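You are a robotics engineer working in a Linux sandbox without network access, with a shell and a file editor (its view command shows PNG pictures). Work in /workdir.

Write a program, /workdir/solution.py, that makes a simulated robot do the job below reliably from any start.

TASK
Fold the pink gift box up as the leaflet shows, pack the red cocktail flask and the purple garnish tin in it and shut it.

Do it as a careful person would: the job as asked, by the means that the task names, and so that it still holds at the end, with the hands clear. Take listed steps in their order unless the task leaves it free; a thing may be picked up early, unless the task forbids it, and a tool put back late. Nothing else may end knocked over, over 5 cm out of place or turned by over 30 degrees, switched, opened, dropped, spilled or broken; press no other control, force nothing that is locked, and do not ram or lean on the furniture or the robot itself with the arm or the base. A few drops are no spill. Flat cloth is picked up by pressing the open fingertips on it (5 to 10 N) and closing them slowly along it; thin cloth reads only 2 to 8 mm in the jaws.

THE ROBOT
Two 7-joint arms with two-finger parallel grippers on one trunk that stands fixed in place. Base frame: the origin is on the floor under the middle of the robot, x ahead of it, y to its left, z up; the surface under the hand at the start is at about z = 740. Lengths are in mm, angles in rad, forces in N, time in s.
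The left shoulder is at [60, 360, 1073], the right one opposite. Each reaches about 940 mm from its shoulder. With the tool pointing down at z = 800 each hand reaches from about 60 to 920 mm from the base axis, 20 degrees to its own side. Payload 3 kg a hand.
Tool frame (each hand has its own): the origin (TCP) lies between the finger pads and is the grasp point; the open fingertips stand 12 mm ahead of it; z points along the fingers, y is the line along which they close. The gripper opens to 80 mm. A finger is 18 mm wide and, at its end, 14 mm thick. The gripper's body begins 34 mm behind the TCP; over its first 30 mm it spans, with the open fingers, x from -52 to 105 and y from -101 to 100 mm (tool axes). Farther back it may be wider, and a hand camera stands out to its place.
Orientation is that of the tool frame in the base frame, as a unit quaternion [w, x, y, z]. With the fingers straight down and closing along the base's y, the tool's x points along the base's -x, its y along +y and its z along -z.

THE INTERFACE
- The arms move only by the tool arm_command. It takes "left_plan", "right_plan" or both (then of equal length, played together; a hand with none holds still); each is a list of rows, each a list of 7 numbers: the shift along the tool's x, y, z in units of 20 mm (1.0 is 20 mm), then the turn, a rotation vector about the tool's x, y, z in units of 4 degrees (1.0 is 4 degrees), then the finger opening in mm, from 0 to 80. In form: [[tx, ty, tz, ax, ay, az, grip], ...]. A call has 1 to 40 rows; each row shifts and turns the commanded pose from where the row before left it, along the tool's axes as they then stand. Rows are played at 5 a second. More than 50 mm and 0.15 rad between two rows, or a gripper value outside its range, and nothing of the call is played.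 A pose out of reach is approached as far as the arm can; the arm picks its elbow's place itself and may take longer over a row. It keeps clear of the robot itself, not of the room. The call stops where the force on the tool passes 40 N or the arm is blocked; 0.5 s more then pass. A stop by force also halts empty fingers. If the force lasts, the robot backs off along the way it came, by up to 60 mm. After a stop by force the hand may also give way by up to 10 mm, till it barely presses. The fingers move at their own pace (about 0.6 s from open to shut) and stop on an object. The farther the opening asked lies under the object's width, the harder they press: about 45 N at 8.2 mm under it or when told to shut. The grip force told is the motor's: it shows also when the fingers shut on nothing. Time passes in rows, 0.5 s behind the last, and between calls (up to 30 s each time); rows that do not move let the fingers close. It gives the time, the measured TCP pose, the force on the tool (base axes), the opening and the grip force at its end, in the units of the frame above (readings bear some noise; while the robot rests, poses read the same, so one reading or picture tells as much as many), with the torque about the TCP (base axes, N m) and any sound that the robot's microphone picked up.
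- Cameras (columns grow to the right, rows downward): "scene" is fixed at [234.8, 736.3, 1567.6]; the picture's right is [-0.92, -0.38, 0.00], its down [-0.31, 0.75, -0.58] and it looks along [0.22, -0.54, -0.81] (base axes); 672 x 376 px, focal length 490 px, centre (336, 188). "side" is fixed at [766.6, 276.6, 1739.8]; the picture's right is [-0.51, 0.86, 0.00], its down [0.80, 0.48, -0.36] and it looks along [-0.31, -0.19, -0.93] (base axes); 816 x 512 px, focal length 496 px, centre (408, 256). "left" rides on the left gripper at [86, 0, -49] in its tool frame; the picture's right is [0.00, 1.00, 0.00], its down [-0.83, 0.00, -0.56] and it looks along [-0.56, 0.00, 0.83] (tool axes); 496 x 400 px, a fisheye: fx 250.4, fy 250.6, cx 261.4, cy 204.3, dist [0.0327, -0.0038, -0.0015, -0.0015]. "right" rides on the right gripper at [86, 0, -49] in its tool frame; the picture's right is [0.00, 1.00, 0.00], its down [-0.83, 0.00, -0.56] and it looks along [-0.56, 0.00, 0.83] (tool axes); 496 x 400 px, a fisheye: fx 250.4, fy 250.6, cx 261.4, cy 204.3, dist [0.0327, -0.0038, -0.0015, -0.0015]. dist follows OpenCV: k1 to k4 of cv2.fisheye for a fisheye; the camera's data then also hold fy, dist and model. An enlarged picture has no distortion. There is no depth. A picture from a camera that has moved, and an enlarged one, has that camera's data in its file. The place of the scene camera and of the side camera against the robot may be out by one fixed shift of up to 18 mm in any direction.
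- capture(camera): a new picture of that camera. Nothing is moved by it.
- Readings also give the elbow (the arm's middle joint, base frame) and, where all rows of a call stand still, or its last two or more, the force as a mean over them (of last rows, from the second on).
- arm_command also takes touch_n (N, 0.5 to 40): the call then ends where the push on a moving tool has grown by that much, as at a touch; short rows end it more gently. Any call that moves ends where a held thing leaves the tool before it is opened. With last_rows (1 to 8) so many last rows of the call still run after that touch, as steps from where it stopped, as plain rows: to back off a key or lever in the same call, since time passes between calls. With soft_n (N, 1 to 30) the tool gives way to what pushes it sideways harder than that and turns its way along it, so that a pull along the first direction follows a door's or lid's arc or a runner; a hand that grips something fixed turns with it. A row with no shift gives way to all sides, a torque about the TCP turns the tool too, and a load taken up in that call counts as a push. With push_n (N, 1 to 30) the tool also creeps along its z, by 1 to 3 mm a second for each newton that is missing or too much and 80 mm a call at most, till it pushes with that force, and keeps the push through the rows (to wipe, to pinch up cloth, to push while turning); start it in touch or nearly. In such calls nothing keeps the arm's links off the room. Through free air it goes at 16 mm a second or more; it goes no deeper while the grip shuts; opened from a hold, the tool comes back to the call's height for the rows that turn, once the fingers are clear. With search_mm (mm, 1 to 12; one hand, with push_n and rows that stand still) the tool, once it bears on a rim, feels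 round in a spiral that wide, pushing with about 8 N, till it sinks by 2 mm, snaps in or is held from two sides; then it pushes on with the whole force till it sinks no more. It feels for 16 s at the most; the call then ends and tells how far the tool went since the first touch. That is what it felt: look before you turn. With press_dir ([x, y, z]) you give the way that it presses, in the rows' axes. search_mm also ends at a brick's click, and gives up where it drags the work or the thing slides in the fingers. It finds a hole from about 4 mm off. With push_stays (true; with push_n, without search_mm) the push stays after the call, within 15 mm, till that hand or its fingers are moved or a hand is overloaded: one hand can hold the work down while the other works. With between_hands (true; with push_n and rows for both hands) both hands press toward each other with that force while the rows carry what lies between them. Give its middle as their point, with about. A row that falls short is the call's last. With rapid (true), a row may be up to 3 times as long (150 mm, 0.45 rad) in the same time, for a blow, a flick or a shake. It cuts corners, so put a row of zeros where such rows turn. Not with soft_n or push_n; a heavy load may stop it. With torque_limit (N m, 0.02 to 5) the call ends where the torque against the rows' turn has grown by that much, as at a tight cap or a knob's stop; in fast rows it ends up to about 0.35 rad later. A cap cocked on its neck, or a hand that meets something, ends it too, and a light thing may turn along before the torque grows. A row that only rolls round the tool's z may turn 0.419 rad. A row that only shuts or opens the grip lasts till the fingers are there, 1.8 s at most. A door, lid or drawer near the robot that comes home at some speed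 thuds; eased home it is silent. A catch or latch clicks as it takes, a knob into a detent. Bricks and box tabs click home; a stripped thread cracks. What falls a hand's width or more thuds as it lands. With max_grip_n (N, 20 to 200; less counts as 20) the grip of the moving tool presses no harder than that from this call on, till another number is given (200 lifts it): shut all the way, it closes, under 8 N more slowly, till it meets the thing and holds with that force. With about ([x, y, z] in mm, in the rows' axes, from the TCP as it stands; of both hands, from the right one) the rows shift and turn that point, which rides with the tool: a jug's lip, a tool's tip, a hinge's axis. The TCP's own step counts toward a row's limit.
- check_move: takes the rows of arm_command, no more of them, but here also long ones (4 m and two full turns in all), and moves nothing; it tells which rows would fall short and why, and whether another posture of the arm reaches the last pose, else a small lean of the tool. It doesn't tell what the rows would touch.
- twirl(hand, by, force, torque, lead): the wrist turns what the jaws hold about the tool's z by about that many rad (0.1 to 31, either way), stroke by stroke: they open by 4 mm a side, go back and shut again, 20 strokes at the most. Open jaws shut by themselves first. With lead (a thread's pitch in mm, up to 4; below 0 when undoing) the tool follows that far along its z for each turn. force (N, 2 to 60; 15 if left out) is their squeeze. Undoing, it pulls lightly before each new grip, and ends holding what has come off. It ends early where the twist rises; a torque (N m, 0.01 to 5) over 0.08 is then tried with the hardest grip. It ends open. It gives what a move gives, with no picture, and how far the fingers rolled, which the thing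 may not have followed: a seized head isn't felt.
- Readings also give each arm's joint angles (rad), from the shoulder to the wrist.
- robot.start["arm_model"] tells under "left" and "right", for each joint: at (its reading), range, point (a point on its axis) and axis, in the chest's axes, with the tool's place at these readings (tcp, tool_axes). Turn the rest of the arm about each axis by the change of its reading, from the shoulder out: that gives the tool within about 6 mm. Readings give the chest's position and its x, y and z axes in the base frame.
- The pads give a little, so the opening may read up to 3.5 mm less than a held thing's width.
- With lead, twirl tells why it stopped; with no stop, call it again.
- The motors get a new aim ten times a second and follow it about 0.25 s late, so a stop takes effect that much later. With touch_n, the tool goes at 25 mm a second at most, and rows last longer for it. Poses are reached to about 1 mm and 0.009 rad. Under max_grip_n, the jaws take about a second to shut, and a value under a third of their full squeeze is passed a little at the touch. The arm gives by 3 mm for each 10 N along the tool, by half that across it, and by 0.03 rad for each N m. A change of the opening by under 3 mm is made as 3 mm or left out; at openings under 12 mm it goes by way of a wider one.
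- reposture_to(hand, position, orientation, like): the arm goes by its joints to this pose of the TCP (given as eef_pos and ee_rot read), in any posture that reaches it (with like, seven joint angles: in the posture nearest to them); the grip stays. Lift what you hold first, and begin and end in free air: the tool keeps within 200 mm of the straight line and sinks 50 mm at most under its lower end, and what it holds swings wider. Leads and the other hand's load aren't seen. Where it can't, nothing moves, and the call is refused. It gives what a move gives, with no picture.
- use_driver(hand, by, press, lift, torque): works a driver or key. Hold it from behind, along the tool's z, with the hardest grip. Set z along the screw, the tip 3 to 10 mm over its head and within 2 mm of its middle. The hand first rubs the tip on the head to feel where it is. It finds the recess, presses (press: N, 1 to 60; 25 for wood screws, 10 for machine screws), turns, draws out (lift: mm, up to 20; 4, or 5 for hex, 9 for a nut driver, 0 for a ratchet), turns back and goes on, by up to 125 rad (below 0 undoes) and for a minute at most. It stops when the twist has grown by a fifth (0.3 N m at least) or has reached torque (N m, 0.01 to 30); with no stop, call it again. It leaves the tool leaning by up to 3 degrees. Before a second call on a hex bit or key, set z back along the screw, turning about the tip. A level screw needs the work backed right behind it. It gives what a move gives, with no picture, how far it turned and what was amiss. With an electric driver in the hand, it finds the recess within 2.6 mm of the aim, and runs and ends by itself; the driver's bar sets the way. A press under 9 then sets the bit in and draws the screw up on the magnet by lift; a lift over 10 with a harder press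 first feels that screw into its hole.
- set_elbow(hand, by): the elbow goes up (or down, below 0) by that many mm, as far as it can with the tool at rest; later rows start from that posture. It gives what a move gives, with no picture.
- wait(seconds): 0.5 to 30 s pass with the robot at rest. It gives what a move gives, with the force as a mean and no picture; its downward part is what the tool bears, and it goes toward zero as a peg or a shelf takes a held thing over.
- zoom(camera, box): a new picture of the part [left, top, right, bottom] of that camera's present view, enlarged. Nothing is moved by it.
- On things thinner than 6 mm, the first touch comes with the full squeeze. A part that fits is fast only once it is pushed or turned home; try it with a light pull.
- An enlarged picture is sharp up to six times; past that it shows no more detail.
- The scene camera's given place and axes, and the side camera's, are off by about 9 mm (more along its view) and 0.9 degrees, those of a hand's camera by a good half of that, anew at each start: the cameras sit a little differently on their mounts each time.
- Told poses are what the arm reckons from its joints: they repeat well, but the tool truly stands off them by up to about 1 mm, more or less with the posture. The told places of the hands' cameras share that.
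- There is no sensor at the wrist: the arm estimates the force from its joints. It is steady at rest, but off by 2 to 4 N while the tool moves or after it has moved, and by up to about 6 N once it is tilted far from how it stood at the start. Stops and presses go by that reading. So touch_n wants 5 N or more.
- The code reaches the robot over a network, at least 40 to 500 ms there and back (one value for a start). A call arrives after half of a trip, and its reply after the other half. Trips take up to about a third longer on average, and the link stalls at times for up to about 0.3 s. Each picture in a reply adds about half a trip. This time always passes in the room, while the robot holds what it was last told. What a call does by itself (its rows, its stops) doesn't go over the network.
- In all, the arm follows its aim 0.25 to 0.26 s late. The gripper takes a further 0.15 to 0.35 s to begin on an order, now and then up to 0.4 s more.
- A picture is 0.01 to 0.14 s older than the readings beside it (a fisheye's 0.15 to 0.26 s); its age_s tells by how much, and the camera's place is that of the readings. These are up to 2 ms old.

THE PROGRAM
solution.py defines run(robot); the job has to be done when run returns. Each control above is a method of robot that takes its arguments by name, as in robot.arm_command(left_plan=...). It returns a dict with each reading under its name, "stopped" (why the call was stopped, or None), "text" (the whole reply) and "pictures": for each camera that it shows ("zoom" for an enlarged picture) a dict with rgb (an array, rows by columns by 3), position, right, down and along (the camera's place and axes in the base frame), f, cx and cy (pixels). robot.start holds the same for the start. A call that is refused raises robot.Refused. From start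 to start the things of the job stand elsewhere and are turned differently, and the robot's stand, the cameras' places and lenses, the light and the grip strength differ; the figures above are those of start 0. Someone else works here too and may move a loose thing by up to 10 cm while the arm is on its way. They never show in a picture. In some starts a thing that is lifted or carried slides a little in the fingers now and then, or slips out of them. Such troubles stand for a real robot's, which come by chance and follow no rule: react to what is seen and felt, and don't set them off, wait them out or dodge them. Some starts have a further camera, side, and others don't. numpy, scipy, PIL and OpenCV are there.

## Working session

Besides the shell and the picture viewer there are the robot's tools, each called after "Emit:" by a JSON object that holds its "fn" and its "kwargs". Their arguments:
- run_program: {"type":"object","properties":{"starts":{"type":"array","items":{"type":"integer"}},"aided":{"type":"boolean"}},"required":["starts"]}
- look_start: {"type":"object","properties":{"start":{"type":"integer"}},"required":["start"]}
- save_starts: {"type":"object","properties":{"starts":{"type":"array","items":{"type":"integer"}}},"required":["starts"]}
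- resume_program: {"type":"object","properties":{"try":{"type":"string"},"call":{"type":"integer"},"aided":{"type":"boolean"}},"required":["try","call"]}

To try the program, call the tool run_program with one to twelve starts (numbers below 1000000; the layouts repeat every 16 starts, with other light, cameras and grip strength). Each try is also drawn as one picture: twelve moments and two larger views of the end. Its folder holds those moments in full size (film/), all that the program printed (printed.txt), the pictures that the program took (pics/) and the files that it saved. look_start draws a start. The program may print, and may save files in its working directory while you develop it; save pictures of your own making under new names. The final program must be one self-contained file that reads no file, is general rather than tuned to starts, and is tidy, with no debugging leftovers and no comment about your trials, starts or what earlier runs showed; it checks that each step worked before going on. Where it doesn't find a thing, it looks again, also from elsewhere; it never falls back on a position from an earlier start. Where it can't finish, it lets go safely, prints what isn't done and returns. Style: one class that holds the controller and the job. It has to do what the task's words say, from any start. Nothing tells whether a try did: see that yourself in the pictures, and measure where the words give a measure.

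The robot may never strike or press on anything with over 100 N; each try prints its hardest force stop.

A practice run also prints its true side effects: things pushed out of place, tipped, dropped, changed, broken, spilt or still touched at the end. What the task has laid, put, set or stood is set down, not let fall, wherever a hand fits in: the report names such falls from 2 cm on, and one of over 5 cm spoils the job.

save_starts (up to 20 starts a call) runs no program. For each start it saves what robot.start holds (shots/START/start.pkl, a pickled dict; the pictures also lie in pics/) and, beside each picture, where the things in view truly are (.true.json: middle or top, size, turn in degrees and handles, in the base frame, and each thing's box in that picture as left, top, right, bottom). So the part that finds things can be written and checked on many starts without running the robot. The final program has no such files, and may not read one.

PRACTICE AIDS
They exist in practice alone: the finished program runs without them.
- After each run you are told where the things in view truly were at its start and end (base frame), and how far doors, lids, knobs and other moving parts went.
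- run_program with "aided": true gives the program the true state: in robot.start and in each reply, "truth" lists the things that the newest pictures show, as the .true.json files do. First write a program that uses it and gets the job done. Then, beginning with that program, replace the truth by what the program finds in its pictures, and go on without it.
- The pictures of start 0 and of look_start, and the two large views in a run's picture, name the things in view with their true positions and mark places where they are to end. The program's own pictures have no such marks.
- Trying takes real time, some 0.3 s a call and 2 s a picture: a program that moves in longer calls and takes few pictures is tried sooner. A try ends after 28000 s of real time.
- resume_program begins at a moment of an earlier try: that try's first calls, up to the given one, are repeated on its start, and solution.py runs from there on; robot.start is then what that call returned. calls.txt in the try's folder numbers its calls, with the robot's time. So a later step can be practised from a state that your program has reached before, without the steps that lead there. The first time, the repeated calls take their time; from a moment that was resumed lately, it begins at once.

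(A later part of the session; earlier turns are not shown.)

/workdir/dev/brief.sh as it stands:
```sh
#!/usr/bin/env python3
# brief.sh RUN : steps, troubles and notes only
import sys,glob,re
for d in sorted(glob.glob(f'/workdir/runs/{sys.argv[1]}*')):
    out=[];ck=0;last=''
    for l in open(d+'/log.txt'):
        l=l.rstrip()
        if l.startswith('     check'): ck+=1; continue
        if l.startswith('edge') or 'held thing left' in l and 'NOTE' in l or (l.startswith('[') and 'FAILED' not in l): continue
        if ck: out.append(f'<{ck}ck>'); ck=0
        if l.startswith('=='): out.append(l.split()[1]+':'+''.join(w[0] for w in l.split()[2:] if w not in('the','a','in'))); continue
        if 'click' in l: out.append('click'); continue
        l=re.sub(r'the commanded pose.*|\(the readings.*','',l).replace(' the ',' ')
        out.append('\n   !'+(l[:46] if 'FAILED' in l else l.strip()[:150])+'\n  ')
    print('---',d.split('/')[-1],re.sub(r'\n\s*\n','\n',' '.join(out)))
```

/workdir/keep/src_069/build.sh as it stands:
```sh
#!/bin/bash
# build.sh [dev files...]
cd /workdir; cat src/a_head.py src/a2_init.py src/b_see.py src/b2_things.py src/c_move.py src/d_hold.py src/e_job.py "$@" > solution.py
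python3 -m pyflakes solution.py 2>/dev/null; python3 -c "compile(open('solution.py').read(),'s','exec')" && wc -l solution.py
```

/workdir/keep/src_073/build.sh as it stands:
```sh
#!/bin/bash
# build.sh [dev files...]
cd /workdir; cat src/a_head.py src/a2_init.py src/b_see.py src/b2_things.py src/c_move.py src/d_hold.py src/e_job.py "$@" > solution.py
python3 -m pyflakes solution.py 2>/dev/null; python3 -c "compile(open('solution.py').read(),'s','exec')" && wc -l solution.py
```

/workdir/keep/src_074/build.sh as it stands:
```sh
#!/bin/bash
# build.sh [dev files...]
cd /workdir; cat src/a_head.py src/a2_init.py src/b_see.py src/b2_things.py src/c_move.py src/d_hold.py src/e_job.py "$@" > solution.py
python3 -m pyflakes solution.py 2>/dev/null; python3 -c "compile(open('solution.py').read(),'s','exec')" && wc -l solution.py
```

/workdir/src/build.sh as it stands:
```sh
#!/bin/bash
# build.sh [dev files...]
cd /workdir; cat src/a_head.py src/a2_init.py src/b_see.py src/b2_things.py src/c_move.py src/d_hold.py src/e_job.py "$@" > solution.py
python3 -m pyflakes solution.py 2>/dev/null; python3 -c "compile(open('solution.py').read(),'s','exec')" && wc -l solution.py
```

Emit:
{"fn": "run_program", "kwargs": {"starts": [98,34,107,82,66,97,91,86], "aided": true}}

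```text
start 98: the program ran to its end; ended at 283 s after 179 calls; force stops 0; side effects: none; picture: runs/075_start98/film.png
truly, at the start (base frame, mm): pink gift box middle [555.0, 152.0, 741.0], turned -168.0 degrees; red cocktail flask middle [618.0, -227.0, 749.0], turned -91.0 degrees; pink gift box inside top [555.0, 150.0, 743.0], turned -168.0 degrees; purple garnish tin middle [444.0, -122.0, 748.0], turned -172.0 degrees; pink gift box front wall middle [531.0, 258.0, 741.0], turned to -0.0 degrees (shut 90.0, open 0.0); pink gift box wall top middle [525.0, 287.0, 741.0], turned to -0.0 degrees (shut 90.0, open 0.0); pink gift box right front ear middle [431.0, 235.0, 741.0], turned to -0.0 degrees (shut 90.0, open 0.0); pink gift box inner wall middle [518.0, 315.0, 741.0], turned to -0.0 degrees (shut 90.0, open 0.0); pink gift box right side middle [454.0, 129.0, 741.0], turned to -0.0 degrees (shut 90.0, open 0.0); pink gift box lid flap middle [622.0, -150.0, 741.0], turned to 0.0 degrees (shut 90.0, open 0.0); pink gift box left front ear middle [632.0, 279.0, 741.0], turned to -0.0 degrees (shut 90.0, open 0.0); pink gift box left side middle [655.0, 174.0, 741.0], turned to -0.0 degrees (shut 90.0, open 0.0); pink gift box lid middle [600.0, -54.0, 741.0], turned to 0.0 degrees (shut 90.0, open 0.0); pink gift box left lid wing middle [691.0, -38.0, 741.0], turned to 0.0 degrees (shut 90.0, open 0.0); pink gift box back wall middle [578.0, 46.0, 741.0], turned to -0.0 degrees (shut 90.0, open 0.0); pink gift box right lid wing middle [511.0, -78.0, 741.0], turned to 0.0 degrees (shut 90.0, open 0.0)
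truly, at the end (base frame, mm): pink gift box middle [493.0, 169.0, 741.0], turned -177.0 degrees; red cocktail flask middle [618.0, -227.0, 749.0], turned -91.0 degrees; pink gift box inside top [493.0, 168.0, 743.0], turned -177.0 degrees; purple garnish tin middle [467.0, -246.0, 748.0], turned -173.0 degrees; pink gift box lid flap middle [508.0, -140.0, 741.0], turned to 0.0 degrees (shut 90.0, open 0.0); pink gift box right lid wing middle [411.0, -50.0, 742.0], turned to 0.0 degrees (shut 90.0, open 0.0); pink gift box lid middle [503.0, -42.0, 742.0], turned to -0.0 degrees (shut 90.0, open 0.0); pink gift box inner wall middle [485.0, 337.0, 742.0], turned to -0.0 degrees (shut 90.0, open 0.0); red oak chip tin middle [495.0, 720.0, 763.0], turned -90.0 degrees; pink gift box right back ear middle [415.0, 58.0, 767.0], turned to 0.1 degrees (shut 90.0, open 0.0); pink gift box wall top middle [487.0, 307.0, 742.0], turned to -0.0 degrees (shut 90.0, open 0.0); pink gift box right front ear middle [404.0, 273.0, 767.0], turned to -0.0 degrees (shut 90.0, open 0.0); pink gift box left lid wing middle [596.0, -41.0, 742.0], turned to 0.0 degrees (shut 90.0, open 0.0); pink gift box left front ear middle [571.0, 281.0, 767.0], turned to -0.0 degrees (shut 90.0, open 0.0); pink gift box front wall middle [488.0, 277.0, 742.0], turned to 0.2 degrees (shut 90.0, open 0.0); pink gift box back wall middle [498.0, 61.0, 742.0], turned to 0.0 degrees (shut 90.0, open 0.0)
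truly, parts that move: pink gift box front wall turns from 90 (shut) to 0 (open) degrees: -0 at the start, -0 to 0.2 on the way, 0.2 at the end; pink gift box wall top turns from 90 (shut) to 0 (open) degrees: -0 at the start, -0 to -0 on the way, -0 at the end; pink gift box right front ear turns from 90 (shut) to 0 (open) degrees: -0 at the start, -0 to -0 on the way, -0 at the end; pink gift box inner wall turns from 90 (shut) to 0 (open) degrees: -0 at the start, -0 to -0 on the way, -0 at the end; pink gift box right side turns from 90 (shut) to 0 (open) degrees: -0 at the start, -0 to 125.9 on the way, 74 at the end; pink gift box lid flap turns from 90 (shut) to 0 (open) degrees: 0 at the start, 0 to 0 on the way, 0 at the end; pink gift box left front ear turns from 90 (shut) to 0 (open) degrees: -0 at the start, -0 to 0.1 on the way, -0 at the end; pink gift box left side turns from 90 (shut) to 0 (open) degrees: -0 at the start, -0 to 130 on the way, 76 at the end

start 34: the program ran to its end; ended at 252 s after 183 calls; force stops 0; side effects: none; picture: runs/075_start34/film.png
truly, at the start (base frame, mm): pink gift box middle [555.0, 152.0, 741.0], turned -168.0 degrees; red cocktail flask middle [618.0, -227.0, 749.0], turned -91.0 degrees; pink gift box inside top [555.0, 150.0, 743.0], turned -168.0 degrees; purple garnish tin middle [444.0, -122.0, 748.0], turned -172.0 degrees; pink gift box front wall middle [531.0, 258.0, 741.0], turned to -0.0 degrees (shut 90.0, open 0.0); pink gift box right side middle [454.0, 129.0, 741.0], turned to -0.0 degrees (shut 90.0, open 0.0); pink gift box wall top middle [525.0, 287.0, 741.0], turned to -0.0 degrees (shut 90.0, open 0.0); pink gift box lid flap middle [622.0, -150.0, 741.0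], turned to 0.0 degrees (shut 90.0, open 0.0); pink gift box right front ear middle [431.0, 235.0, 741.0], turned to -0.0 degrees (shut 90.0, open 0.0); pink gift box left side middle [655.0, 174.0, 741.0], turned to -0.0 degrees (shut 90.0, open 0.0); pink gift box inner wall middle [518.0, 315.0, 741.0], turned to -0.0 degrees (shut 90.0, open 0.0); pink gift box left front ear middle [632.0, 279.0, 741.0], turned to -0.0 degrees (shut 90.0, open 0.0); pink gift box back wall middle [578.0, 46.0, 741.0], turned to -0.0 degrees (shut 90.0, open 0.0); pink gift box right back ear middle [477.0, 25.0, 741.0], turned to 0.0 degrees (shut 90.0, open 0.0); pink gift box right lid wing middle [511.0, -78.0, 741.0], turned to 0.0 degrees (shut 90.0, open 0.0); pink gift box left back ear middle [678.0, 69.0, 741.0], turned to 0.0 degrees (shut 90.0, open 0.0)
truly, at the end (base frame, mm): pink gift box middle [496.0, 164.0, 741.0], turned -179.0 degrees; red cocktail flask middle [618.0, -227.0, 749.0], turned -91.0 degrees; pink gift box inside top [496.0, 162.0, 743.0], turned -179.0 degrees; purple garnish tin middle [467.0, -244.0, 748.0], turned -172.0 degrees; pink gift box lid flap middle [501.0, -146.0, 741.0], turned to 0.0 degrees (shut 90.0, open 0.0); pink gift box right lid wing middle [407.0, -52.0, 742.0], turned to 0.0 degrees (shut 90.0, open 0.0); pink gift box lid middle [500.0, -47.0, 742.0], turned to -0.0 degrees (shut 90.0, open 0.0); pink gift box inner wall middle [494.0, 331.0, 742.0], turned to -0.0 degrees (shut 90.0, open 0.0); pink gift box right back ear middle [414.0, 55.0, 767.0], turned to 0.1 degrees (shut 90.0, open 0.0); red oak chip tin middle [495.0, 720.0, 763.0], turned -90.0 degrees; pink gift box left lid wing middle [592.0, -49.0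, 742.0], turned to 0.1 degrees (shut 90.0, open 0.0); pink gift box right front ear middle [411.0, 270.0, 767.0], turned to 0.0 degrees (shut 90.0, open 0.0); pink gift box wall top middle [494.0, 302.0, 742.0], turned to -0.0 degrees (shut 90.0, open 0.0); pink gift box left front ear middle [577.0, 273.0, 767.0], turned to -0.0 degrees (shut 90.0, open 0.0); pink gift box front wall middle [495.0, 272.0, 742.0], turned to 0.1 degrees (shut 90.0, open 0.0); pink gift box back wall middle [498.0, 55.0, 742.0], turned to 0.0 degrees (shut 90.0, open 0.0)
truly, parts that move: pink gift box front wall turns from 90 (shut) to 0 (open) degrees: -0 at the start, -0 to 0.1 on the way, 0.1 at the end; pink gift box right side turns from 90 (shut) to 0 (open) degrees: -0 at the start, -0 to 126.4 on the way, 74.2 at the end; pink gift box wall top turns from 90 (shut) to 0 (open) degrees: -0 at the start, -0 to -0 on the way, -0 at the end; pink gift box lid flap turns from 90 (shut) to 0 (open) degrees: 0 at the start, 0 to 0 on the way, 0 at the end; pink gift box right front ear turns from 90 (shut) to 0 (open) degrees: -0 at the start, -0 to -0 on the way, 0 at the end; pink gift box left side turns from 90 (shut) to 0 (open) degrees: -0 at the start, -0 to 133.2 on the way, 78.4 at the end; pink gift box inner wall turns from 90 (shut) to 0 (open) degrees: -0 at the start, -0 to -0 on the way, -0 at the end; pink gift box left front ear turns from 90 (shut) to 0 (open) degrees: -0 at the start, -0 to -0 on the way, -0 at the end

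start 107: the program ran to its end; ended at 303 s after 189 calls; force stops 0; side effects: none; picture: runs/075_start107/film.png
truly, at the start (base frame, mm): pink gift box middle [550.0, 108.0, 741.0], turned -167.0 degrees; red cocktail flask middle [515.0, -356.0, 749.0], turned -43.0 degrees; pink gift box inside top [551.0, 107.0, 743.0], turned -167.0 degrees; purple garnish tin middle [734.0, -229.0, 748.0], turned 35.0 degrees; pink gift box front wall middle [526.0, 214.0, 741.0], turned to -0.0 degrees (shut 90.0, open 0.0); pink gift box wall top middle [519.0, 243.0, 741.0], turned to -0.0 degrees (shut 90.0, open 0.0); pink gift box left front ear middle [626.0, 237.0, 741.0], turned to -0.0 degrees (shut 90.0, open 0.0); pink gift box inner wall middle [512.0, 272.0, 741.0], turned to -0.0 degrees (shut 90.0, open 0.0); pink gift box left side middle [651.0, 132.0, 741.0], turned to -0.0 degrees (shut 90.0, open 0.0); pink gift box right front ear middle [425.0, 189.0, 741.0], turned to -0.0 degrees (shut 90.0, open 0.0); pink gift box right side middle [450.0, 85.0, 741.0], turned to -0.0 degrees (shut 90.0, open 0.0); pink gift box back wall middle [575.0, 3.0, 741.0], turned to -0.0 degrees (shut 90.0, open 0.0); pink gift box left back ear middle [675.0, 27.0, 741.0], turned to 0.0 degrees (shut 90.0, open 0.0); pink gift box right back ear middle [475.0, -20.0, 741.0], turned to 0.0 degrees (shut 90.0, open 0.0); pink gift box right lid wing middle [510.0, -122.0, 741.0], turned to 0.0 degrees (shut 90.0, open 0.0); pink gift box lid flap middle [621.0, -193.0, 741.0], turned to 0.0 degrees (shut 90.0, open 0.0)
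truly, at the end (base frame, mm): pink gift box middle [493.0, 166.0, 742.0], turned -179.0 degrees; red cocktail flask middle [515.0, -356.0, 749.0], turned -43.0 degrees; pink gift box inside top [493.0, 164.0, 743.0], turned -179.0 degrees; purple garnish tin middle [734.0, -229.0, 748.0], turned 35.0 degrees; red oak chip tin middle [495.0, 620.0, 763.0], turned -90.0 degrees; pink gift box lid flap middle [496.0, -144.0, 742.0], turned to 0.0 degrees (shut 90.0, open 0.0); pink gift box right lid wing middle [403.0, -50.0, 742.0], turned to 0.0 degrees (shut 90.0, open 0.0); pink gift box lid middle [495.0, -46.0, 741.0], turned to 0.1 degrees (shut 90.0, open 0.0); blue almond dish middle [600.0, 615.0, 754.0], turned -90.0 degrees; pink gift box inner wall middle [492.0, 333.0, 742.0], turned to -0.0 degrees (shut 90.0, open 0.0); pink gift box left lid wing middle [588.0, -48.0, 742.0], turned to 0.2 degrees (shut 90.0, open 0.0); pink gift box right back ear middle [411.0, 57.0, 767.0], turned to 0.1 degrees (shut 90.0, open 0.0); pink gift box right front ear middle [409.0, 272.0, 767.0], turned to -0.0 degrees (shut 90.0, open 0.0); oak smoker top middle [492.0, 713.0, 759.0], turned -90.0 degrees; pink gift box wall top middle [492.0, 304.0, 742.0], turned to -0.0 degrees (shut 90.0, open 0.0); small whisky glass middle [600.0, 697.0, 780.0], turned -90.0 degrees
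truly, parts that move: pink gift box front wall turns from 90 (shut) to 0 (open) degrees: -0 at the start, -0 to 0.2 on the way, 0.2 at the end; pink gift box wall top turns from 90 (shut) to 0 (open) degrees: -0 at the start, -0 to -0 on the way, -0 at the end; pink gift box left front ear turns from 90 (shut) to 0 (open) degrees: -0 at the start, -0 to 0.1 on the way, -0 at the end; pink gift box inner wall turns from 90 (shut) to 0 (open) degrees: -0 at the start, -0 to -0 on the way, -0 at the end; pink gift box left side turns from 90 (shut) to 0 (open) degrees: -0 at the start, -0 to 134 on the way, 78.9 at the end; pink gift box right front ear turns from 90 (shut) to 0 (open) degrees: -0 at the start, -0 to -0 on the way, -0 at the end; pink gift box right side turns from 90 (shut) to 0 (open) degrees: -0 at the start, -0 to 126.2 on the way, 74.1 at the end; pink gift box back wall turns from 90 (shut) to 0 (open) degrees: -0 at the start, -0.2 to 0.5 on the way, -0.2 at the end

start 82: the program ran to its end; ended at 355 s after 242 calls; force stops 0; side effects: none; picture: runs/075_start82/film.png
truly, at the start (base frame, mm): pink gift box middle [555.0, 152.0, 741.0], turned -168.0 degrees; red cocktail flask middle [618.0, -227.0, 749.0], turned -91.0 degrees; pink gift box inside top [555.0, 150.0, 743.0], turned -168.0 degrees; purple garnish tin middle [444.0, -122.0, 748.0], turned -172.0 degrees; pink gift box front wall middle [531.0, 258.0, 741.0], turned to -0.0 degrees (shut 90.0, open 0.0); pink gift box wall top middle [525.0, 287.0, 741.0], turned to -0.0 degrees (shut 90.0, open 0.0); pink gift box inner wall middle [518.0, 315.0, 741.0], turned to -0.0 degrees (shut 90.0, open 0.0); pink gift box right front ear middle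 [431.0, 235.0, 741.0], turned to -0.0 degrees (shut 90.0, open 0.0); pink gift box left front ear middle [632.0, 279.0, 741.0], turned to -0.0 degrees (shut 90.0, open 0.0); pink gift box right side middle [454.0, 129.0, 741.0], turned to -0.0 degrees (shut 90.0, open 0.0); pink gift box left side middle [655.0, 174.0, 741.0], turned to -0.0 degrees (shut 90.0, open 0.0); pink gift box back wall middle [578.0, 46.0, 741.0], turned to -0.0 degrees (shut 90.0, open 0.0); pink gift box lid flap middle [622.0, -150.0, 741.0], turned to 0.0 degrees (shut 90.0, open 0.0); pink gift box right lid wing middle [511.0, -78.0, 741.0], turned to 0.0 degrees (shut 90.0, open 0.0); pink gift box right back ear middle [477.0, 25.0, 741.0], turned to 0.0 degrees (shut 90.0, open 0.0); pink gift box left back ear middle [678.0, 69.0, 741.0], turned to 0.0 degrees (shut 90.0, open 0.0)
truly, at the end (base frame, mm): pink gift box middle [496.0, 167.0, 741.0], turned -179.0 degrees; red cocktail flask middle [618.0, -227.0, 749.0], turned -91.0 degrees; pink gift box inside top [496.0, 165.0, 743.0], turned -179.0 degrees; purple garnish tin middle [468.0, -240.0, 748.0], turned -176.0 degrees; pink gift box lid flap middle [500.0, -143.0, 742.0], turned to 0.0 degrees (shut 90.0, open 0.0); pink gift box right lid wing middle [406.0, -49.0, 742.0], turned to 0.0 degrees (shut 90.0, open 0.0); pink gift box lid middle [498.0, -44.0, 741.0], turned to -0.0 degrees (shut 90.0, open 0.0); pink gift box inner wall middle [494.0, 335.0, 742.0], turned to -0.0 degrees (shut 90.0, open 0.0); pink gift box left lid wing middle [591.0, -46.0, 742.0], turned to 0.0 degrees (shut 90.0, open 0.0); red oak chip tin middle [495.0, 720.0, 763.0], turned -90.0 degrees; pink gift box right front ear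 middle [411.0, 274.0, 767.0], turned to -0.0 degrees (shut 90.0, open 0.0); pink gift box right back ear middle [414.0, 58.0, 767.0], turned to 0.1 degrees (shut 90.0, open 0.0); pink gift box wall top middle [494.0, 305.0, 742.0], turned to -0.0 degrees (shut 90.0, open 0.0); pink gift box left front ear middle [576.0, 276.0, 767.0], turned to -0.0 degrees (shut 90.0, open 0.0); pink gift box front wall middle [494.0, 275.0, 742.0], turned to 0.1 degrees (shut 90.0, open 0.0); pink gift box back wall middle [497.0, 59.0, 741.0], turned to 0.0 degrees (shut 90.0, open 0.0)
truly, parts that move: pink gift box front wall turns from 90 (shut) to 0 (open) degrees: -0 at the start, -0 to 0.1 on the way, 0.1 at the end; pink gift box wall top turns from 90 (shut) to 0 (open) degrees: -0 at the start, -0 to -0 on the way, -0 at the end; pink gift box inner wall turns from 90 (shut) to 0 (open) degrees: -0 at the start, -0 to -0 on the way, -0 at the end; pink gift box right front ear turns from 90 (shut) to 0 (open) degrees: -0 at the start, -0 to -0 on the way, -0 at the end; pink gift box left front ear turns from 90 (shut) to 0 (open) degrees: -0 at the start, -0 to -0 on the way, -0 at the end; pink gift box right side turns from 90 (shut) to 0 (open) degrees: -0 at the start, -0 to 127 on the way, 74.6 at the end; pink gift box left side turns from 90 (shut) to 0 (open) degrees: -0 at the start, -0 to 133.5 on the way, 78.5 at the end; pink gift box back wall turns from 90 (shut) to 0 (open) degrees: -0 at the start, -0 to 0.3 on the way, 0 at the end

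start 66: the program ran to its end; ended at 350 s after 213 calls; force stops 0; side effects: none; picture: runs/075_start66/film.png
truly, at the start (base frame, mm): pink gift box middle [555.0, 152.0, 741.0], turned -168.0 degrees; red cocktail flask middle [618.0, -227.0, 749.0], turned -91.0 degrees; pink gift box inside top [555.0, 150.0, 743.0], turned -168.0 degrees; purple garnish tin middle [444.0, -122.0, 748.0], turned -172.0 degrees; pink gift box right front ear middle [431.0, 235.0, 741.0], turned to -0.0 degrees (shut 90.0, open 0.0); pink gift box front wall middle [531.0, 258.0, 741.0], turned to -0.0 degrees (shut 90.0, open 0.0); pink gift box wall top middle [525.0, 287.0, 741.0], turned to -0.0 degrees (shut 90.0, open 0.0); pink gift box inner wall middle [518.0, 315.0, 741.0], turned to -0.0 degrees (shut 90.0, open 0.0); pink gift box lid flap middle [622.0, -150.0, 741.0], turned to 0.0 degrees (shut 90.0, open 0.0); pink gift box right side middle [454.0, 129.0, 741.0], turned to -0.0 degrees (shut 90.0, open 0.0); pink gift box left front ear middle [632.0, 279.0, 741.0], turned to -0.0 degrees (shut 90.0, open 0.0); pink gift box lid middle [600.0, -54.0, 741.0], turned to 0.0 degrees (shut 90.0, open 0.0); pink gift box right lid wing middle [511.0, -78.0, 741.0], turned to 0.0 degrees (shut 90.0, open 0.0); pink gift box left side middle [655.0, 174.0, 741.0], turned to -0.0 degrees (shut 90.0, open 0.0); pink gift box left lid wing middle [691.0, -38.0, 741.0], turned to 0.0 degrees (shut 90.0, open 0.0); pink gift box right back ear middle [477.0, 25.0, 741.0], turned to 0.0 degrees (shut 90.0, open 0.0)
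truly, at the end (base frame, mm): pink gift box middle [489.0, 163.0, 741.0], turned -180.0 degrees; red cocktail flask middle [618.0, -227.0, 749.0], turned -91.0 degrees; pink gift box inside top [489.0, 162.0, 743.0], turned -180.0 degrees; purple garnish tin middle [464.0, -246.0, 748.0], turned -172.0 degrees; pink gift box lid flap middle [490.0, -146.0, 741.0], turned to 0.0 degrees (shut 90.0, open 0.0); pink gift box right lid wing middle [397.0, -52.0, 742.0], turned to 0.0 degrees (shut 90.0, open 0.0); pink gift box lid middle [490.0, -48.0, 742.0], turned to -0.0 degrees (shut 90.0, open 0.0); pink gift box inner wall middle [488.0, 331.0, 742.0], turned to -0.0 degrees (shut 90.0, open 0.0); pink gift box left lid wing middle [582.0, -51.0, 742.0], turned to 0.1 degrees (shut 90.0, open 0.0); red oak chip tin middle [495.0, 720.0, 763.0], turned -90.0 degrees; pink gift box right back ear middle [406.0, 55.0, 767.0], turned to 0.0 degrees (shut 90.0, open 0.0); pink gift box right front ear middle [405.0, 270.0, 767.0], turned to 0.0 degrees (shut 90.0, open 0.0); pink gift box wall top middle [488.0, 301.0, 742.0], turned to -0.0 degrees (shut 90.0, open 0.0); pink gift box left front ear middle [570.0, 271.0, 768.0], turned to -0.3 degrees (shut 90.0, open 0.0); pink gift box front wall middle [489.0, 272.0, 742.0], turned to 0.0 degrees (shut 90.0, open 0.0); pink gift box back wall middle [489.0, 55.0, 742.0], turned to 0.0 degrees (shut 90.0, open 0.0)
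truly, parts that move: pink gift box right front ear turns from 90 (shut) to 0 (open) degrees: -0 at the start, -0 to -0 on the way, 0 at the end; pink gift box front wall turns from 90 (shut) to 0 (open) degrees: -0 at the start, -0 to 0.1 on the way, 0 at the end; pink gift box wall top turns from 90 (shut) to 0 (open) degrees: -0 at the start, -0 to -0 on the way, -0 at the end; pink gift box inner wall turns from 90 (shut) to 0 (open) degrees: -0 at the start, -0 to -0 on the way, -0 at the end; pink gift box lid flap turns from 90 (shut) to 0 (open) degrees: 0 at the start, 0 to 0 on the way, 0 at the end; pink gift box right side turns from 90 (shut) to 0 (open) degrees: -0 at the start, -0 to 126.9 on the way, 74.6 at the end; pink gift box left front ear turns from 90 (shut) to 0 (open) degrees: -0 at the start, -0.3 to -0 on the way, -0.3 at the end; pink gift box lid turns from 90 (shut) to 0 (open) degrees: 0 at the start, -0.3 to 0 on the way, -0 at the end

start 97: the program ran to its end; ended at 280 s after 180 calls; force stops 0; side effects: none; picture: runs/075_start97/film.png
truly, at the start (base frame, mm): pink gift box middle [545.0, 201.0, 741.0], turned -163.0 degrees; red cocktail flask middle [483.0, -146.0, 749.0], turned 141.0 degrees; pink gift box inside top [546.0, 199.0, 743.0], turned -163.0 degrees; purple garnish tin middle [730.0, -186.0, 748.0], turned -81.0 degrees; pink gift box lid flap middle [634.0, -96.0, 741.0], turned to 0.0 degrees (shut 90.0, open 0.0); pink gift box right lid wing middle [518.0, -31.0, 741.0], turned to 0.0 degrees (shut 90.0, open 0.0); pink gift box lid middle [606.0, -2.0, 741.0], turned to 0.0 degrees (shut 90.0, open 0.0); pink gift box front wall middle [515.0, 305.0, 741.0], turned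 to -0.0 degrees (shut 90.0, open 0.0); pink gift box wall top middle [506.0, 333.0, 741.0], turned to -0.0 degrees (shut 90.0, open 0.0); pink gift box left lid wing middle [695.0, 22.0, 741.0], turned to 0.0 degrees (shut 90.0, open 0.0); pink gift box right front ear middle [416.0, 275.0, 741.0], turned to -0.0 degrees (shut 90.0, open 0.0); pink gift box inner wall middle [498.0, 362.0, 741.0], turned to -0.0 degrees (shut 90.0, open 0.0); pink gift box right side middle [446.0, 172.0, 741.0], turned to -0.0 degrees (shut 90.0, open 0.0); pink gift box left front ear middle [614.0, 333.0, 741.0], turned to -0.0 degrees (shut 90.0, open 0.0); pink gift box right back ear middle [477.0, 68.0, 741.0], turned to 0.0 degrees (shut 90.0, open 0.0); pink gift box back wall middle [576.0, 97.0, 741.0], turned to -0.0 degrees (shut 90.0, open 0.0)
truly, at the end (base frame, mm): pink gift box middle [495.0, 166.0, 742.0], turned -179.0 degrees; red cocktail flask middle [769.0, -98.0, 749.0], turned -129.0 degrees; pink gift box inside top [495.0, 165.0, 743.0], turned -179.0 degrees; purple garnish tin middle [730.0, -186.0, 748.0], turned -81.0 degrees; pink gift box lid flap middle [500.0, -143.0, 742.0], turned to 0.0 degrees (shut 90.0, open 0.0); pink gift box right lid wing middle [406.0, -50.0, 742.0], turned to 0.0 degrees (shut 90.0, open 0.0); pink gift box lid middle [498.0, -45.0, 741.0], turned to 0.0 degrees (shut 90.0, open 0.0); pink gift box inner wall middle [493.0, 334.0, 742.0], turned to -0.0 degrees (shut 90.0, open 0.0); pink gift box left lid wing middle [591.0, -47.0, 742.0], turned to 0.1 degrees (shut 90.0, open 0.0); pink gift box right back ear middle [413.0, 57.0, 767.0], turned to 0.1 degrees (shut 90.0, open 0.0); pink gift box right front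 ear middle [410.0, 273.0, 767.0], turned to -0.0 degrees (shut 90.0, open 0.0); pink gift box wall top middle [493.0, 304.0, 742.0], turned to -0.0 degrees (shut 90.0, open 0.0); pink gift box left front ear middle [576.0, 275.0, 767.0], turned to 0.1 degrees (shut 90.0, open 0.0); pink gift box front wall middle [493.0, 275.0, 742.0], turned to 0.1 degrees (shut 90.0, open 0.0); pink gift box back wall middle [497.0, 58.0, 742.0], turned to -0.0 degrees (shut 90.0, open 0.0); pink gift box left back ear middle [579.0, 60.0, 767.0], turned to 0.0 degrees (shut 90.0, open 0.0)
truly, parts that move: pink gift box lid flap turns from 90 (shut) to 0 (open) degrees: 0 at the start, 0 to 0 on the way, 0 at the end; pink gift box right lid wing turns from 90 (shut) to 0 (open) degrees: 0 at the start, 0 to 0 on the way, 0 at the end; pink gift box lid turns from 90 (shut) to 0 (open) degrees: 0 at the start, -0.2 to 0.1 on the way, 0 at the end; pink gift box front wall turns from 90 (shut) to 0 (open) degrees: -0 at the start, -0 to 0.1 on the way, 0.1 at the end; pink gift box wall top turns from 90 (shut) to 0 (open) degrees: -0 at the start, -0 to -0 on the way, -0 at the end; pink gift box left lid wing turns from 90 (shut) to 0 (open) degrees: 0 at the start, 0 to 0.1 on the way, 0.1 at the end; pink gift box right front ear turns from 90 (shut) to 0 (open) degrees: -0 at the start, -0 to -0 on the way, -0 at the end; pink gift box inner wall turns from 90 (shut) to 0 (open) degrees: -0 at the start, -0 to -0 on the way, -0 at the end

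start 91: the program ran to its end; ended at 238 s after 149 calls; force stops 0; side effects: none; picture: runs/075_start91/film.png
truly, at the start (base frame, mm): pink gift box middle [550.0, 108.0, 741.0], turned -167.0 degrees; red cocktail flask middle [515.0, -356.0, 749.0], turned -43.0 degrees; pink gift box inside top [551.0, 107.0, 743.0], turned -167.0 degrees; purple garnish tin middle [734.0, -229.0, 748.0], turned 35.0 degrees; pink gift box lid flap middle [621.0, -193.0, 741.0], turned to 0.0 degrees (shut 90.0, open 0.0); pink gift box right lid wing middle [510.0, -122.0, 741.0], turned to 0.0 degrees (shut 90.0, open 0.0); pink gift box left side middle [651.0, 132.0, 741.0], turned to -0.0 degrees (shut 90.0, open 0.0); pink gift box left front ear middle [626.0, 237.0, 741.0], turned to -0.0 degrees (shut 90.0, open 0.0); pink gift box front wall middle [526.0, 214.0, 741.0], turned to -0.0 degrees (shut 90.0, open 0.0); pink gift box lid middle [599.0, -97.0, 741.0], turned to 0.0 degrees (shut 90.0, open 0.0); pink gift box left back ear middle [675.0, 27.0, 741.0], turned to 0.0 degrees (shut 90.0, open 0.0); pink gift box wall top middle [519.0, 243.0, 741.0], turned to -0.0 degrees (shut 90.0, open 0.0); pink gift box back wall middle [575.0, 3.0, 741.0], turned to -0.0 degrees (shut 90.0, open 0.0); leaflet middle [845.0, 341.0, 873.0], turned -90.0 degrees; pink gift box inner wall middle [512.0, 272.0, 741.0], turned to -0.0 degrees (shut 90.0, open 0.0); pink gift box right side middle [450.0, 85.0, 741.0], turned to -0.0 degrees (shut 90.0, open 0.0)
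truly, at the end (base frame, mm): pink gift box middle [496.0, 165.0, 742.0], turned -179.0 degrees; red cocktail flask middle [515.0, -356.0, 749.0], turned -43.0 degrees; pink gift box inside top [496.0, 163.0, 743.0], turned -179.0 degrees; purple garnish tin middle [734.0, -229.0, 748.0], turned 35.0 degrees; red oak chip tin middle [495.0, 620.0, 763.0], turned -90.0 degrees; pink gift box lid flap middle [499.0, -145.0, 742.0], turned to 0.0 degrees (shut 90.0, open 0.0); pink gift box right lid wing middle [406.0, -51.0, 742.0], turned to 0.0 degrees (shut 90.0, open 0.0); pink gift box lid middle [498.0, -47.0, 741.0], turned to 0.0 degrees (shut 90.0, open 0.0); blue almond dish middle [600.0, 615.0, 754.0], turned -90.0 degrees; pink gift box inner wall middle [494.0, 332.0, 742.0], turned to -0.0 degrees (shut 90.0, open 0.0); pink gift box left lid wing middle [591.0, -49.0, 742.0], turned to 0.3 degrees (shut 90.0, open 0.0); pink gift box right back ear middle [413.0, 56.0, 767.0], turned to 0.1 degrees (shut 90.0, open 0.0); pink gift box right front ear middle [411.0, 271.0, 767.0], turned to 0.0 degrees (shut 90.0, open 0.0); oak smoker top middle [492.0, 713.0, 759.0], turned -90.0 degrees; pink gift box wall top middle [495.0, 303.0, 742.0], turned to -0.0 degrees (shut 90.0, open 0.0); small whisky glass middle [600.0, 697.0, 780.0], turned -90.0 degrees
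truly, parts that move: pink gift box lid flap turns from 90 (shut) to 0 (open) degrees: 0 at the start, 0 to 0 on the way, 0 at the end; pink gift box right lid wing turns from 90 (shut) to 0 (open) degrees: 0 at the start, 0 to 0 on the way, 0 at the end; pink gift box left side turns from 90 (shut) to 0 (open) degrees: -0 at the start, -0 to 132.2 on the way, 77.8 at the end; pink gift box left front ear turns from 90 (shut) to 0 (open) degrees: -0 at the start, -0 to 0.1 on the way, 0 at the end; pink gift box front wall turns from 90 (shut) to 0 (open) degrees: -0 at the start, -0 to 0.1 on the way, 0.1 at the end; pink gift box lid turns from 90 (shut) to 0 (open) degrees: 0 at the start, -0.2 to 0 on the way, 0 at the end; pink gift box left back ear turns from 90 (shut) to 0 (open) degrees: 0 at the start, 0 to 0.1 on the way, -0 at the end; pink gift box wall top turns from 90 (shut) to 0 (open) degrees: -0 at the start, -0 to -0 on the way, -0 at the end

start 86: the program ran to its end; ended at 314 s after 214 calls; force stops 0; side effects: none; picture: runs/075_start86/film.png
truly, at the start (base frame, mm): pink gift box middle [531.0, 234.0, 741.0], turned 163.0 degrees; red cocktail flask middle [584.0, -161.0, 749.0], turned 16.0 degrees; pink gift box inside top [531.0, 232.0, 743.0], turned 163.0 degrees; purple garnish tin middle [465.0, -154.0, 748.0], turned -42.0 degrees; pink gift box right side middle [433.0, 264.0, 741.0], turned to -0.0 degrees (shut 90.0, open 0.0); pink gift box right front ear middle [464.0, 367.0, 741.0], turned to -0.0 degrees (shut 90.0, open 0.0); pink gift box right back ear middle [401.0, 161.0, 741.0], turned to 0.0 degrees (shut 90.0, open 0.0); pink gift box front wall middle [563.0, 337.0, 741.0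], turned to -0.0 degrees (shut 90.0, open 0.0); pink gift box back wall middle [499.0, 130.0, 741.0], turned to -0.0 degrees (shut 90.0, open 0.0); pink gift box left lid wing middle [556.0, 1.0, 741.0], turned to 0.0 degrees (shut 90.0, open 0.0); pink gift box wall top middle [572.0, 366.0, 741.0], turned to -0.0 degrees (shut 90.0, open 0.0); pink gift box inner wall middle [581.0, 394.0, 741.0], turned to -0.0 degrees (shut 90.0, open 0.0); pink gift box left side middle [630.0, 203.0, 741.0], turned to -0.0 degrees (shut 90.0, open 0.0); pink gift box lid flap middle [440.0, -62.0, 741.0], turned to 0.0 degrees (shut 90.0, open 0.0); pink gift box left front ear middle [661.0, 306.0, 741.0], turned to -0.0 degrees (shut 90.0, open 0.0); pink gift box left back ear middle [598.0, 100.0, 741.0], turned to 0.0 degrees (shut 90.0, open 0.0)
truly, at the end (base frame, mm): pink gift box middle [492.0, 167.0, 741.0], turned -179.0 degrees; red cocktail flask middle [760.0, -108.0, 749.0], turned 16.0 degrees; pink gift box inside top [492.0, 165.0, 743.0], turned -179.0 degrees; purple garnish tin middle [677.0, -156.0, 748.0], turned -42.0 degrees; pink gift box lid flap middle [498.0, -142.0, 741.0], turned to 0.0 degrees (shut 90.0, open 0.0); pink gift box right lid wing middle [404.0, -49.0, 742.0], turned to 0.0 degrees (shut 90.0, open 0.0); pink gift box lid middle [496.0, -44.0, 742.0], turned to -0.0 degrees (shut 90.0, open 0.0); pink gift box inner wall middle [489.0, 335.0, 742.0], turned to -0.0 degrees (shut 90.0, open 0.0); pink gift box left lid wing middle [589.0, -46.0, 742.0], turned to 0.1 degrees (shut 90.0, open 0.0); pink gift box right back ear middle [411.0, 58.0, 767.0], turned to 0.1 degrees (shut 90.0, open 0.0); pink gift box right front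 ear middle [407.0, 273.0, 767.0], turned to 0.0 degrees (shut 90.0, open 0.0); pink gift box wall top middle [490.0, 305.0, 742.0], turned to -0.0 degrees (shut 90.0, open 0.0); pink gift box left front ear middle [572.0, 276.0, 768.0], turned to -0.1 degrees (shut 90.0, open 0.0); pink gift box front wall middle [490.0, 275.0, 742.0], turned to 0.0 degrees (shut 90.0, open 0.0); pink gift box back wall middle [494.0, 59.0, 742.0], turned to 0.0 degrees (shut 90.0, open 0.0); pink gift box left back ear middle [576.0, 61.0, 768.0], turned to -0.2 degrees (shut 90.0, open 0.0)
truly, parts that move: pink gift box right side turns from 90 (shut) to 0 (open) degrees: -0 at the start, -0 to 126.4 on the way, 74.3 at the end; pink gift box right front ear turns from 90 (shut) to 0 (open) degrees: -0 at the start, -0 to -0 on the way, 0 at the end; pink gift box right back ear turns from 90 (shut) to 0 (open) degrees: 0 at the start, 0 to 0.1 on the way, 0.1 at the end; pink gift box front wall turns from 90 (shut) to 0 (open) degrees: -0 at the start, -0 to 0.1 on the way, 0 at the end; pink gift box back wall turns from 90 (shut) to 0 (open) degrees: -0 at the start, -0 to 0.3 on the way, 0 at the end; pink gift box left lid wing turns from 90 (shut) to 0 (open) degrees: 0 at the start, 0 to 0.1 on the way, 0.1 at the end; pink gift box wall top turns from 90 (shut) to 0 (open) degrees: -0 at the start, -0 to -0 on the way, -0 at the end; pink gift box inner wall turns from 90 (shut) to 0 (open) degrees: -0 at the start, -0 to -0 on the way, -0 at the end
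```

```bash
cd /workdir && python3 dev/prises.py 100 | grep "^075" | sort; python3 dev/brief.sh 075 | cut -c1-220
```

```text
075_start34 #76 l w60 work -10 other 2 floor -0.8 dFz 4 M -0.26 | slide F10 z2 
075_start66 #108 l w60 work -4 other 6 floor -0.6 dFz 5 M -0.12 | slide F7 z2 
075_start66 #71 l w60 work -7 other 5 floor -0.8 dFz 5 M -0.10 | slide F6 z2 
075_start82 #100 l w60 work -10 other 1 floor -1.3 dFz 4 M -0.28 | slide F7 z1 
075_start82 #136 l w60 work -7 other 4 floor 0.2 dFz 8 M 0.18 | slide F7 z4 
075_start86 #115 l w60 work 4 other -22 floor 0.4 dFz 7 M 0.22 | slide F7 z1 
075_start91 #42 l w60 work -15 other -2 floor -1.4 dFz 1 M -0.03 | slide F10 z1 
075_start97 #77 l w60 work -20 other -3 floor -0.8 dFz 8 M -0.13 | slide F9 z3 
075_start98 #72 l w60 work -10 other 2 floor -0.1 dFz 8 M 0.17 | slide F10 z2 
--- 075_start107 #0:st #26:rns 
   !raise near side: not done yet
   #92:rfs #141:ssu 
   !The box is folded, packed and shut.
   !END 302.4 T(493,166,91)
  
--- 075_start34 #0:st #26:mr #59:rns #85:rfs #134:ssu 
   !The box is folded, packed and shut.
   !END 252.3 T(496,164,91)
  
--- 075_start66 #0:st #20:mr #54:rns 
   !raise near side: not done yet
   #117:rfs #164:ssu 
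   !The box is folded, packed and shut.
   !END 349.9 T(489,163,90)
  
--- 075_start82 #0:st #20:mr 
   !make room: stopped in row 2 (right hand): held thing left tool;
   #83:rns 
   !raise near side: not done yet
   #145:rfs #194:ssu 
   !The box is folded, packed and shut.
   !END 354.8 T(496,167,91)
  
--- 075_start86 #0:st #20:mr #96:rns #123:rfs #166:ssu 
   !The box is folded, packed and shut.
   !END 313.7 T(492,167,91)
  
--- 075_start91 #0:st #20:rns #51:rfs #100:ssu 
   !The box is folded, packed and shut.
   !END 237.5 T(496,165,91)
  
--- 075_start97 #0:st #20:mr #60:rns #92:rfs #132:ssu 
   !The box is folded, packed and shut.
   !END 280.3 T(495,166,91)
  
--- 075_start98 #0:st #20:mr #55:rns #81:rfs #130:ssu 
   !The box is folded, packed and shut.
   !END 283.1 T(493,169,93)
  
```

```bash
cd /workdir && for s in 66 82 107 34 91 97 98; do echo "== $s"; grep "raise_near_side l\|not done" runs/075_start$s/log.txt | cut -c1-120; python3 dev/trace.py 075_start$s 20 145 | grep -B1 -A1 "fold/prise" | grep "l\[ \?[23][0-9]\.[0-9] *1[0-4]\|l\[ \?[23][0-9]\.[0-9]\? *9\|l\[ [23][0-9]\.  1" | cut -c1-150; done
```

```text
== 66
[86] #68 raise_near_side l n124 0.99 (552,154,102) e[-2.4  2.1 -0.3] 
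[115] #80 raise_near_side l n116 1.00 (555,152,101) e[-2.6  1.6 -0.3] s+11/12
raise the near side: not done yet
[153] #105 raise_near_side l n120 1.00 (555,152,101) e[-2.4  1.6 -0.3] 
[182] #117 raise_near_side l n108 1.00 (555,152,101) e[-2.7  1.7 -0.3] s+45/44
#70 91 prise/travel l[ 31.3 145.7   6.8] F[-1 -1  1] g60.0  
#71 94 fold/prise l[ 30.1 145.1   0. ] F[0 0 6] g59.9  
#72 97 fold/prise l[ 30.1 136.9   2. ] F[-2  6  2] g60.0 d[-0.4  2.1  0.6] T(555,151,102) 
#73 100 fold/prise l[ 29.3 114.8  33. ] F[-1  0 -1] g60.0 T(558,151,102) s+11 
#74 102 raise_near_side/fold l[28.9 91.2 43.4] F[-1  1 -1] g60.0  
#107 158 prise/travel l[ 31.  145.5   7. ] F[-3  1  0] g60.0  
#108 160 fold/prise l[ 30.3 145.5   0.1] F[-1  3  5] g60.0  
#109 164 fold/prise l[ 30.5 136.2   2. ] F[-2  6  2] g59.8 d[-0.1  2.4  0.2] T(558,150,102) s+11 
#110 166 fold/prise l[ 30.  118.6  33.8] F[-3  7  2] g60.0 d[-0.   2.8  0.9] T(558,150,101) s+48 
#111 168 raise_near_side/fold l[29.5 93.4 44.2] F[0 4 1] g60.0 s+79 
== 82
[106] #97 raise_near_side l n120 1.00 (554,152,102) e[-1.2  0.3 -0.1] 
[133] #109 raise_near_side l n118 1.00 (557,151,102) e[-1.3  0.4 -0.1] s+10/10
raise the near side: not done yet
[168] #133 raise_near_side l n117 0.99 (556,151,102) e[-1.4  0.3 -0.1] 
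[196] #145 raise_near_side l n109 0.98 (557,151,101) e[-1.3  0.4 -0.3] s+45/44
#99 111 prise/travel l[ 30.1 144.4   7.3] F[ 0 -1 -1] g60.0  
#100 113 fold/prise l[ 29.8 145.1  -0.4] F[2 0 4] g59.8  
#101 116 fold/prise l[ 30.  137.6   0.8] F[0 7 1] g60.0 d[-0.6  2.8 -0.6] T(556,152,102) 
#102 119 fold/prise l[ 28.8 115.1  32.8] F[ 0  0 -1] g60.0 T(558,151,102) s+10 
#103 121 raise_near_side/fold l[29.4 91.9 42.1] F[0 0 0] g60.0  
#135 173 prise/travel l[ 30.5 146.6   7.5] F[-1  0  0] g60.0  
#136 175 fold/prise l[ 30.2 144.8   0.8] F[0 1 8] g60.0 d[-0.4 -0.4  2.7]  
#137 178 fold/prise l[ 31.6 136.6   1. ] F[-1  7  4] g59.8 d[ 1.   2.8 -0.2]  
#138 181 fold/prise l[ 30.8 117.6  32.1] F[-1  3 -2] g59.8 d[ 0.7  1.8 -0.8] s+50 
#139 183 raise_near_side/fold l[30.5 93.9 42.9] F[0 3 0] g60.0 s+80 
== 107
[57] #44 raise_near_side l n119 1.00 (549,108,103) e[-1.7 -0.3 -0.1] 
[84] #56 raise_near_side l n117 1.00 (551,107,102) e[-1.4 -0.  -0.2] s+11/11
raise the near side: not done yet
[118] #80 raise_near_side l n117 1.00 (551,107,102) e[-1.5  0.1 -0.2] 
[145] #92 raise_near_side l n112 0.99 (552,107,102) e[-1.6 -0.2 -0.2] s+44/44
#46 62 prise/travel l[ 31.3 145.3   6.3] F[-2  1  1] g60.0  
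#47 64 fold/prise l[ 30.1 145.3  -0.3] F[1 1 4] g59.8  
#48 67 fold/prise l[ 30.1 138.2   0.8] F[ 2 12  3] g60.0 d[-0.4  3.4 -0.6]  
#49 69 fold/prise l[ 29.6 115.   32.4] F[-1  2  0] g60.0 T(553,108,102) s+11 
#50 72 raise_near_side/fold l[30.  91.2 43. ] F[0 2 1] g60.0  
#82 122 prise/travel l[ 29.6 144.7   7.7] F[-1  0  1] g60.0  
#83 125 fold/prise l[ 29.9 145.7  -0.3] F[-1  2  4] g60.0  
#84 128 fold/prise l[ 31.3 137.    2.1] F[-1  6  1] g60.0 d[0.8 3.2 0.3] T(553,107,102) 
#85 130 fold/prise l[ 30.7 118.7  33.8] F[0 9 2] g60.0 d[0.6 2.9 0.9] s+49 
#86 132 raise_near_side/fold l[30.2 93.6 43.7] F[-3  5  2] g60.0 s+80 
== 34
[77] #73 raise_near_side l n123 0.95 (554,155,102) e[-0.5  2.9 -0.1] 
[103] #85 raise_near_side l n111 0.97 (556,154,102) e[-0.5  2.8 -0.2] s+46/45
#75 81 prise/travel l[ 30.3 145.6   7.1] F[ 0 -1  1] g60.0  
#76 84 fold/prise l[ 30.2 145.1   0. ] F[1 3 6] g59.7  
#77 86 fold/prise l[ 30.5 137.6   1.8] F[ 0 10  2] g60.3 d[-0.1  2.8  0.4] T(556,151,102) 
#78 89 fold/prise l[ 29.7 120.4  34.3] F[ 0 14  7] g60.0 d[-0.4  4.   1.4] T(557,151,102) s+45 
#79 91 raise_near_side/fold l[28.5 92.5 43.5] F[-1  4  4] g60.0 s+81 
== 91
[52] #39 raise_near_side l n86 0.99 (550,111,103) e[-0.   2.7 -0. ] 
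[79] #51 raise_near_side l n82 0.99 (552,110,102) e[ 0.   2.4 -0. ] s+46/45
#41 56 prise/travel l[ 30.9 145.1   6.2] F[ 1 -1  1] g60.1  
#42 58 fold/prise l[ 30.1 145.6  -0.6] F[1 0 3] g60.1  
#43 62 fold/prise l[ 30.6 138.6   1.8] F[5 9 1] g60.4 d[0.  3.8 0.4] T(552,108,103) 
#44 64 fold/prise l[ 29.5 120.2  34.8] F[ 3 15  4] g60.1 d[-0.5  3.7  1.9] s+48 
#45 66 raise_near_side/fold l[28.6 93.4 43.8] F[-2  4  0] g60.1 d[-1.4  1.2  1. ] T(553,108,103) s+81 
== 97
[94] #74 raise_near_side l n109 0.97 (545,200,106) e[-0.1 -1.2 -0.3] 
[131] #92 raise_near_side l n104 0.99 (548,199,106) e[-0.2 -1.1 -0.2] s+45/45
#76 99 prise/travel l[ 31.  145.8   6.7] F[1 0 1] g60.0  
#77 101 fold/prise l[ 29.6 144.7   0.1] F[ 3  1 10] g59.8 d[-0.8 -0.5  2. ]  
#78 104 fold/prise l[ 30.5 137.2   0.6] F[1 9 3] g60.0 d[-0.1  2.4 -0.8] T(546,200,106) 
#79 107 fold/prise l[ 29.7 120.5  33.6] F[ 1 16  8] g59.8 d[-0.4  3.9  0.7] T(548,201,106) s+43 
#80 109 raise_near_side/fold l[28.9 91.6 43. ] F[-1  6  4] g60.2 T(549,201,106) s+81 
== 98
[87] #69 raise_near_side l n127 1.00 (554,155,103) e[-0.3  3.2  0.2] 
[115] #81 raise_near_side l n114 1.00 (557,154,102) e[-0.2  2.7  0.2] s+46/45
#71 92 prise/travel l[ 30.4 144.5   6.5] F[-2 -1  0] g60.0  
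#72 94 fold/prise l[ 30.4 145.2   0.4] F[1 1 8] g60.2 d[-0.1 -0.1  2.3]  
#73 97 fold/prise l[ 30.3 138.4   0.7] F[ 0 10  2] g60.2 d[-0.2  3.6 -0.2] T(556,151,102) 
#74 100 fold/prise l[ 29.4 119.9  33.6] F[ 2 12  6] g59.8 d[-0.7  3.4  0.7] T(557,151,102) s+47 
#75 102 raise_near_side/fold l[29.5 92.6 43.1] F[0 3 3] g60.0 s+82 
```

```bash
cd /workdir && src/build.sh && awk 'length>120' solution.py | wc -l && grep -c "development" solution.py; cp solution.py keep/solution_076.py; cp -r src keep/src_076; diff keep/solution_074.py solution.py
```

```text
1761 solution.py
0
0
1004,1005c1004,1006
<         if floor < -1.3:        # the panel juts out over the table's edge
<             x, y, _ = self.aim[hand][0]
---
>         if floor < -0.45:       # the finger is beyond the table's edge and must not catch on it
>             place, axes = self.aim[hand]
>             x, y, _ = place + np.abs(axes[:, 1]) * (opening + PAD_THICK) / 2
```

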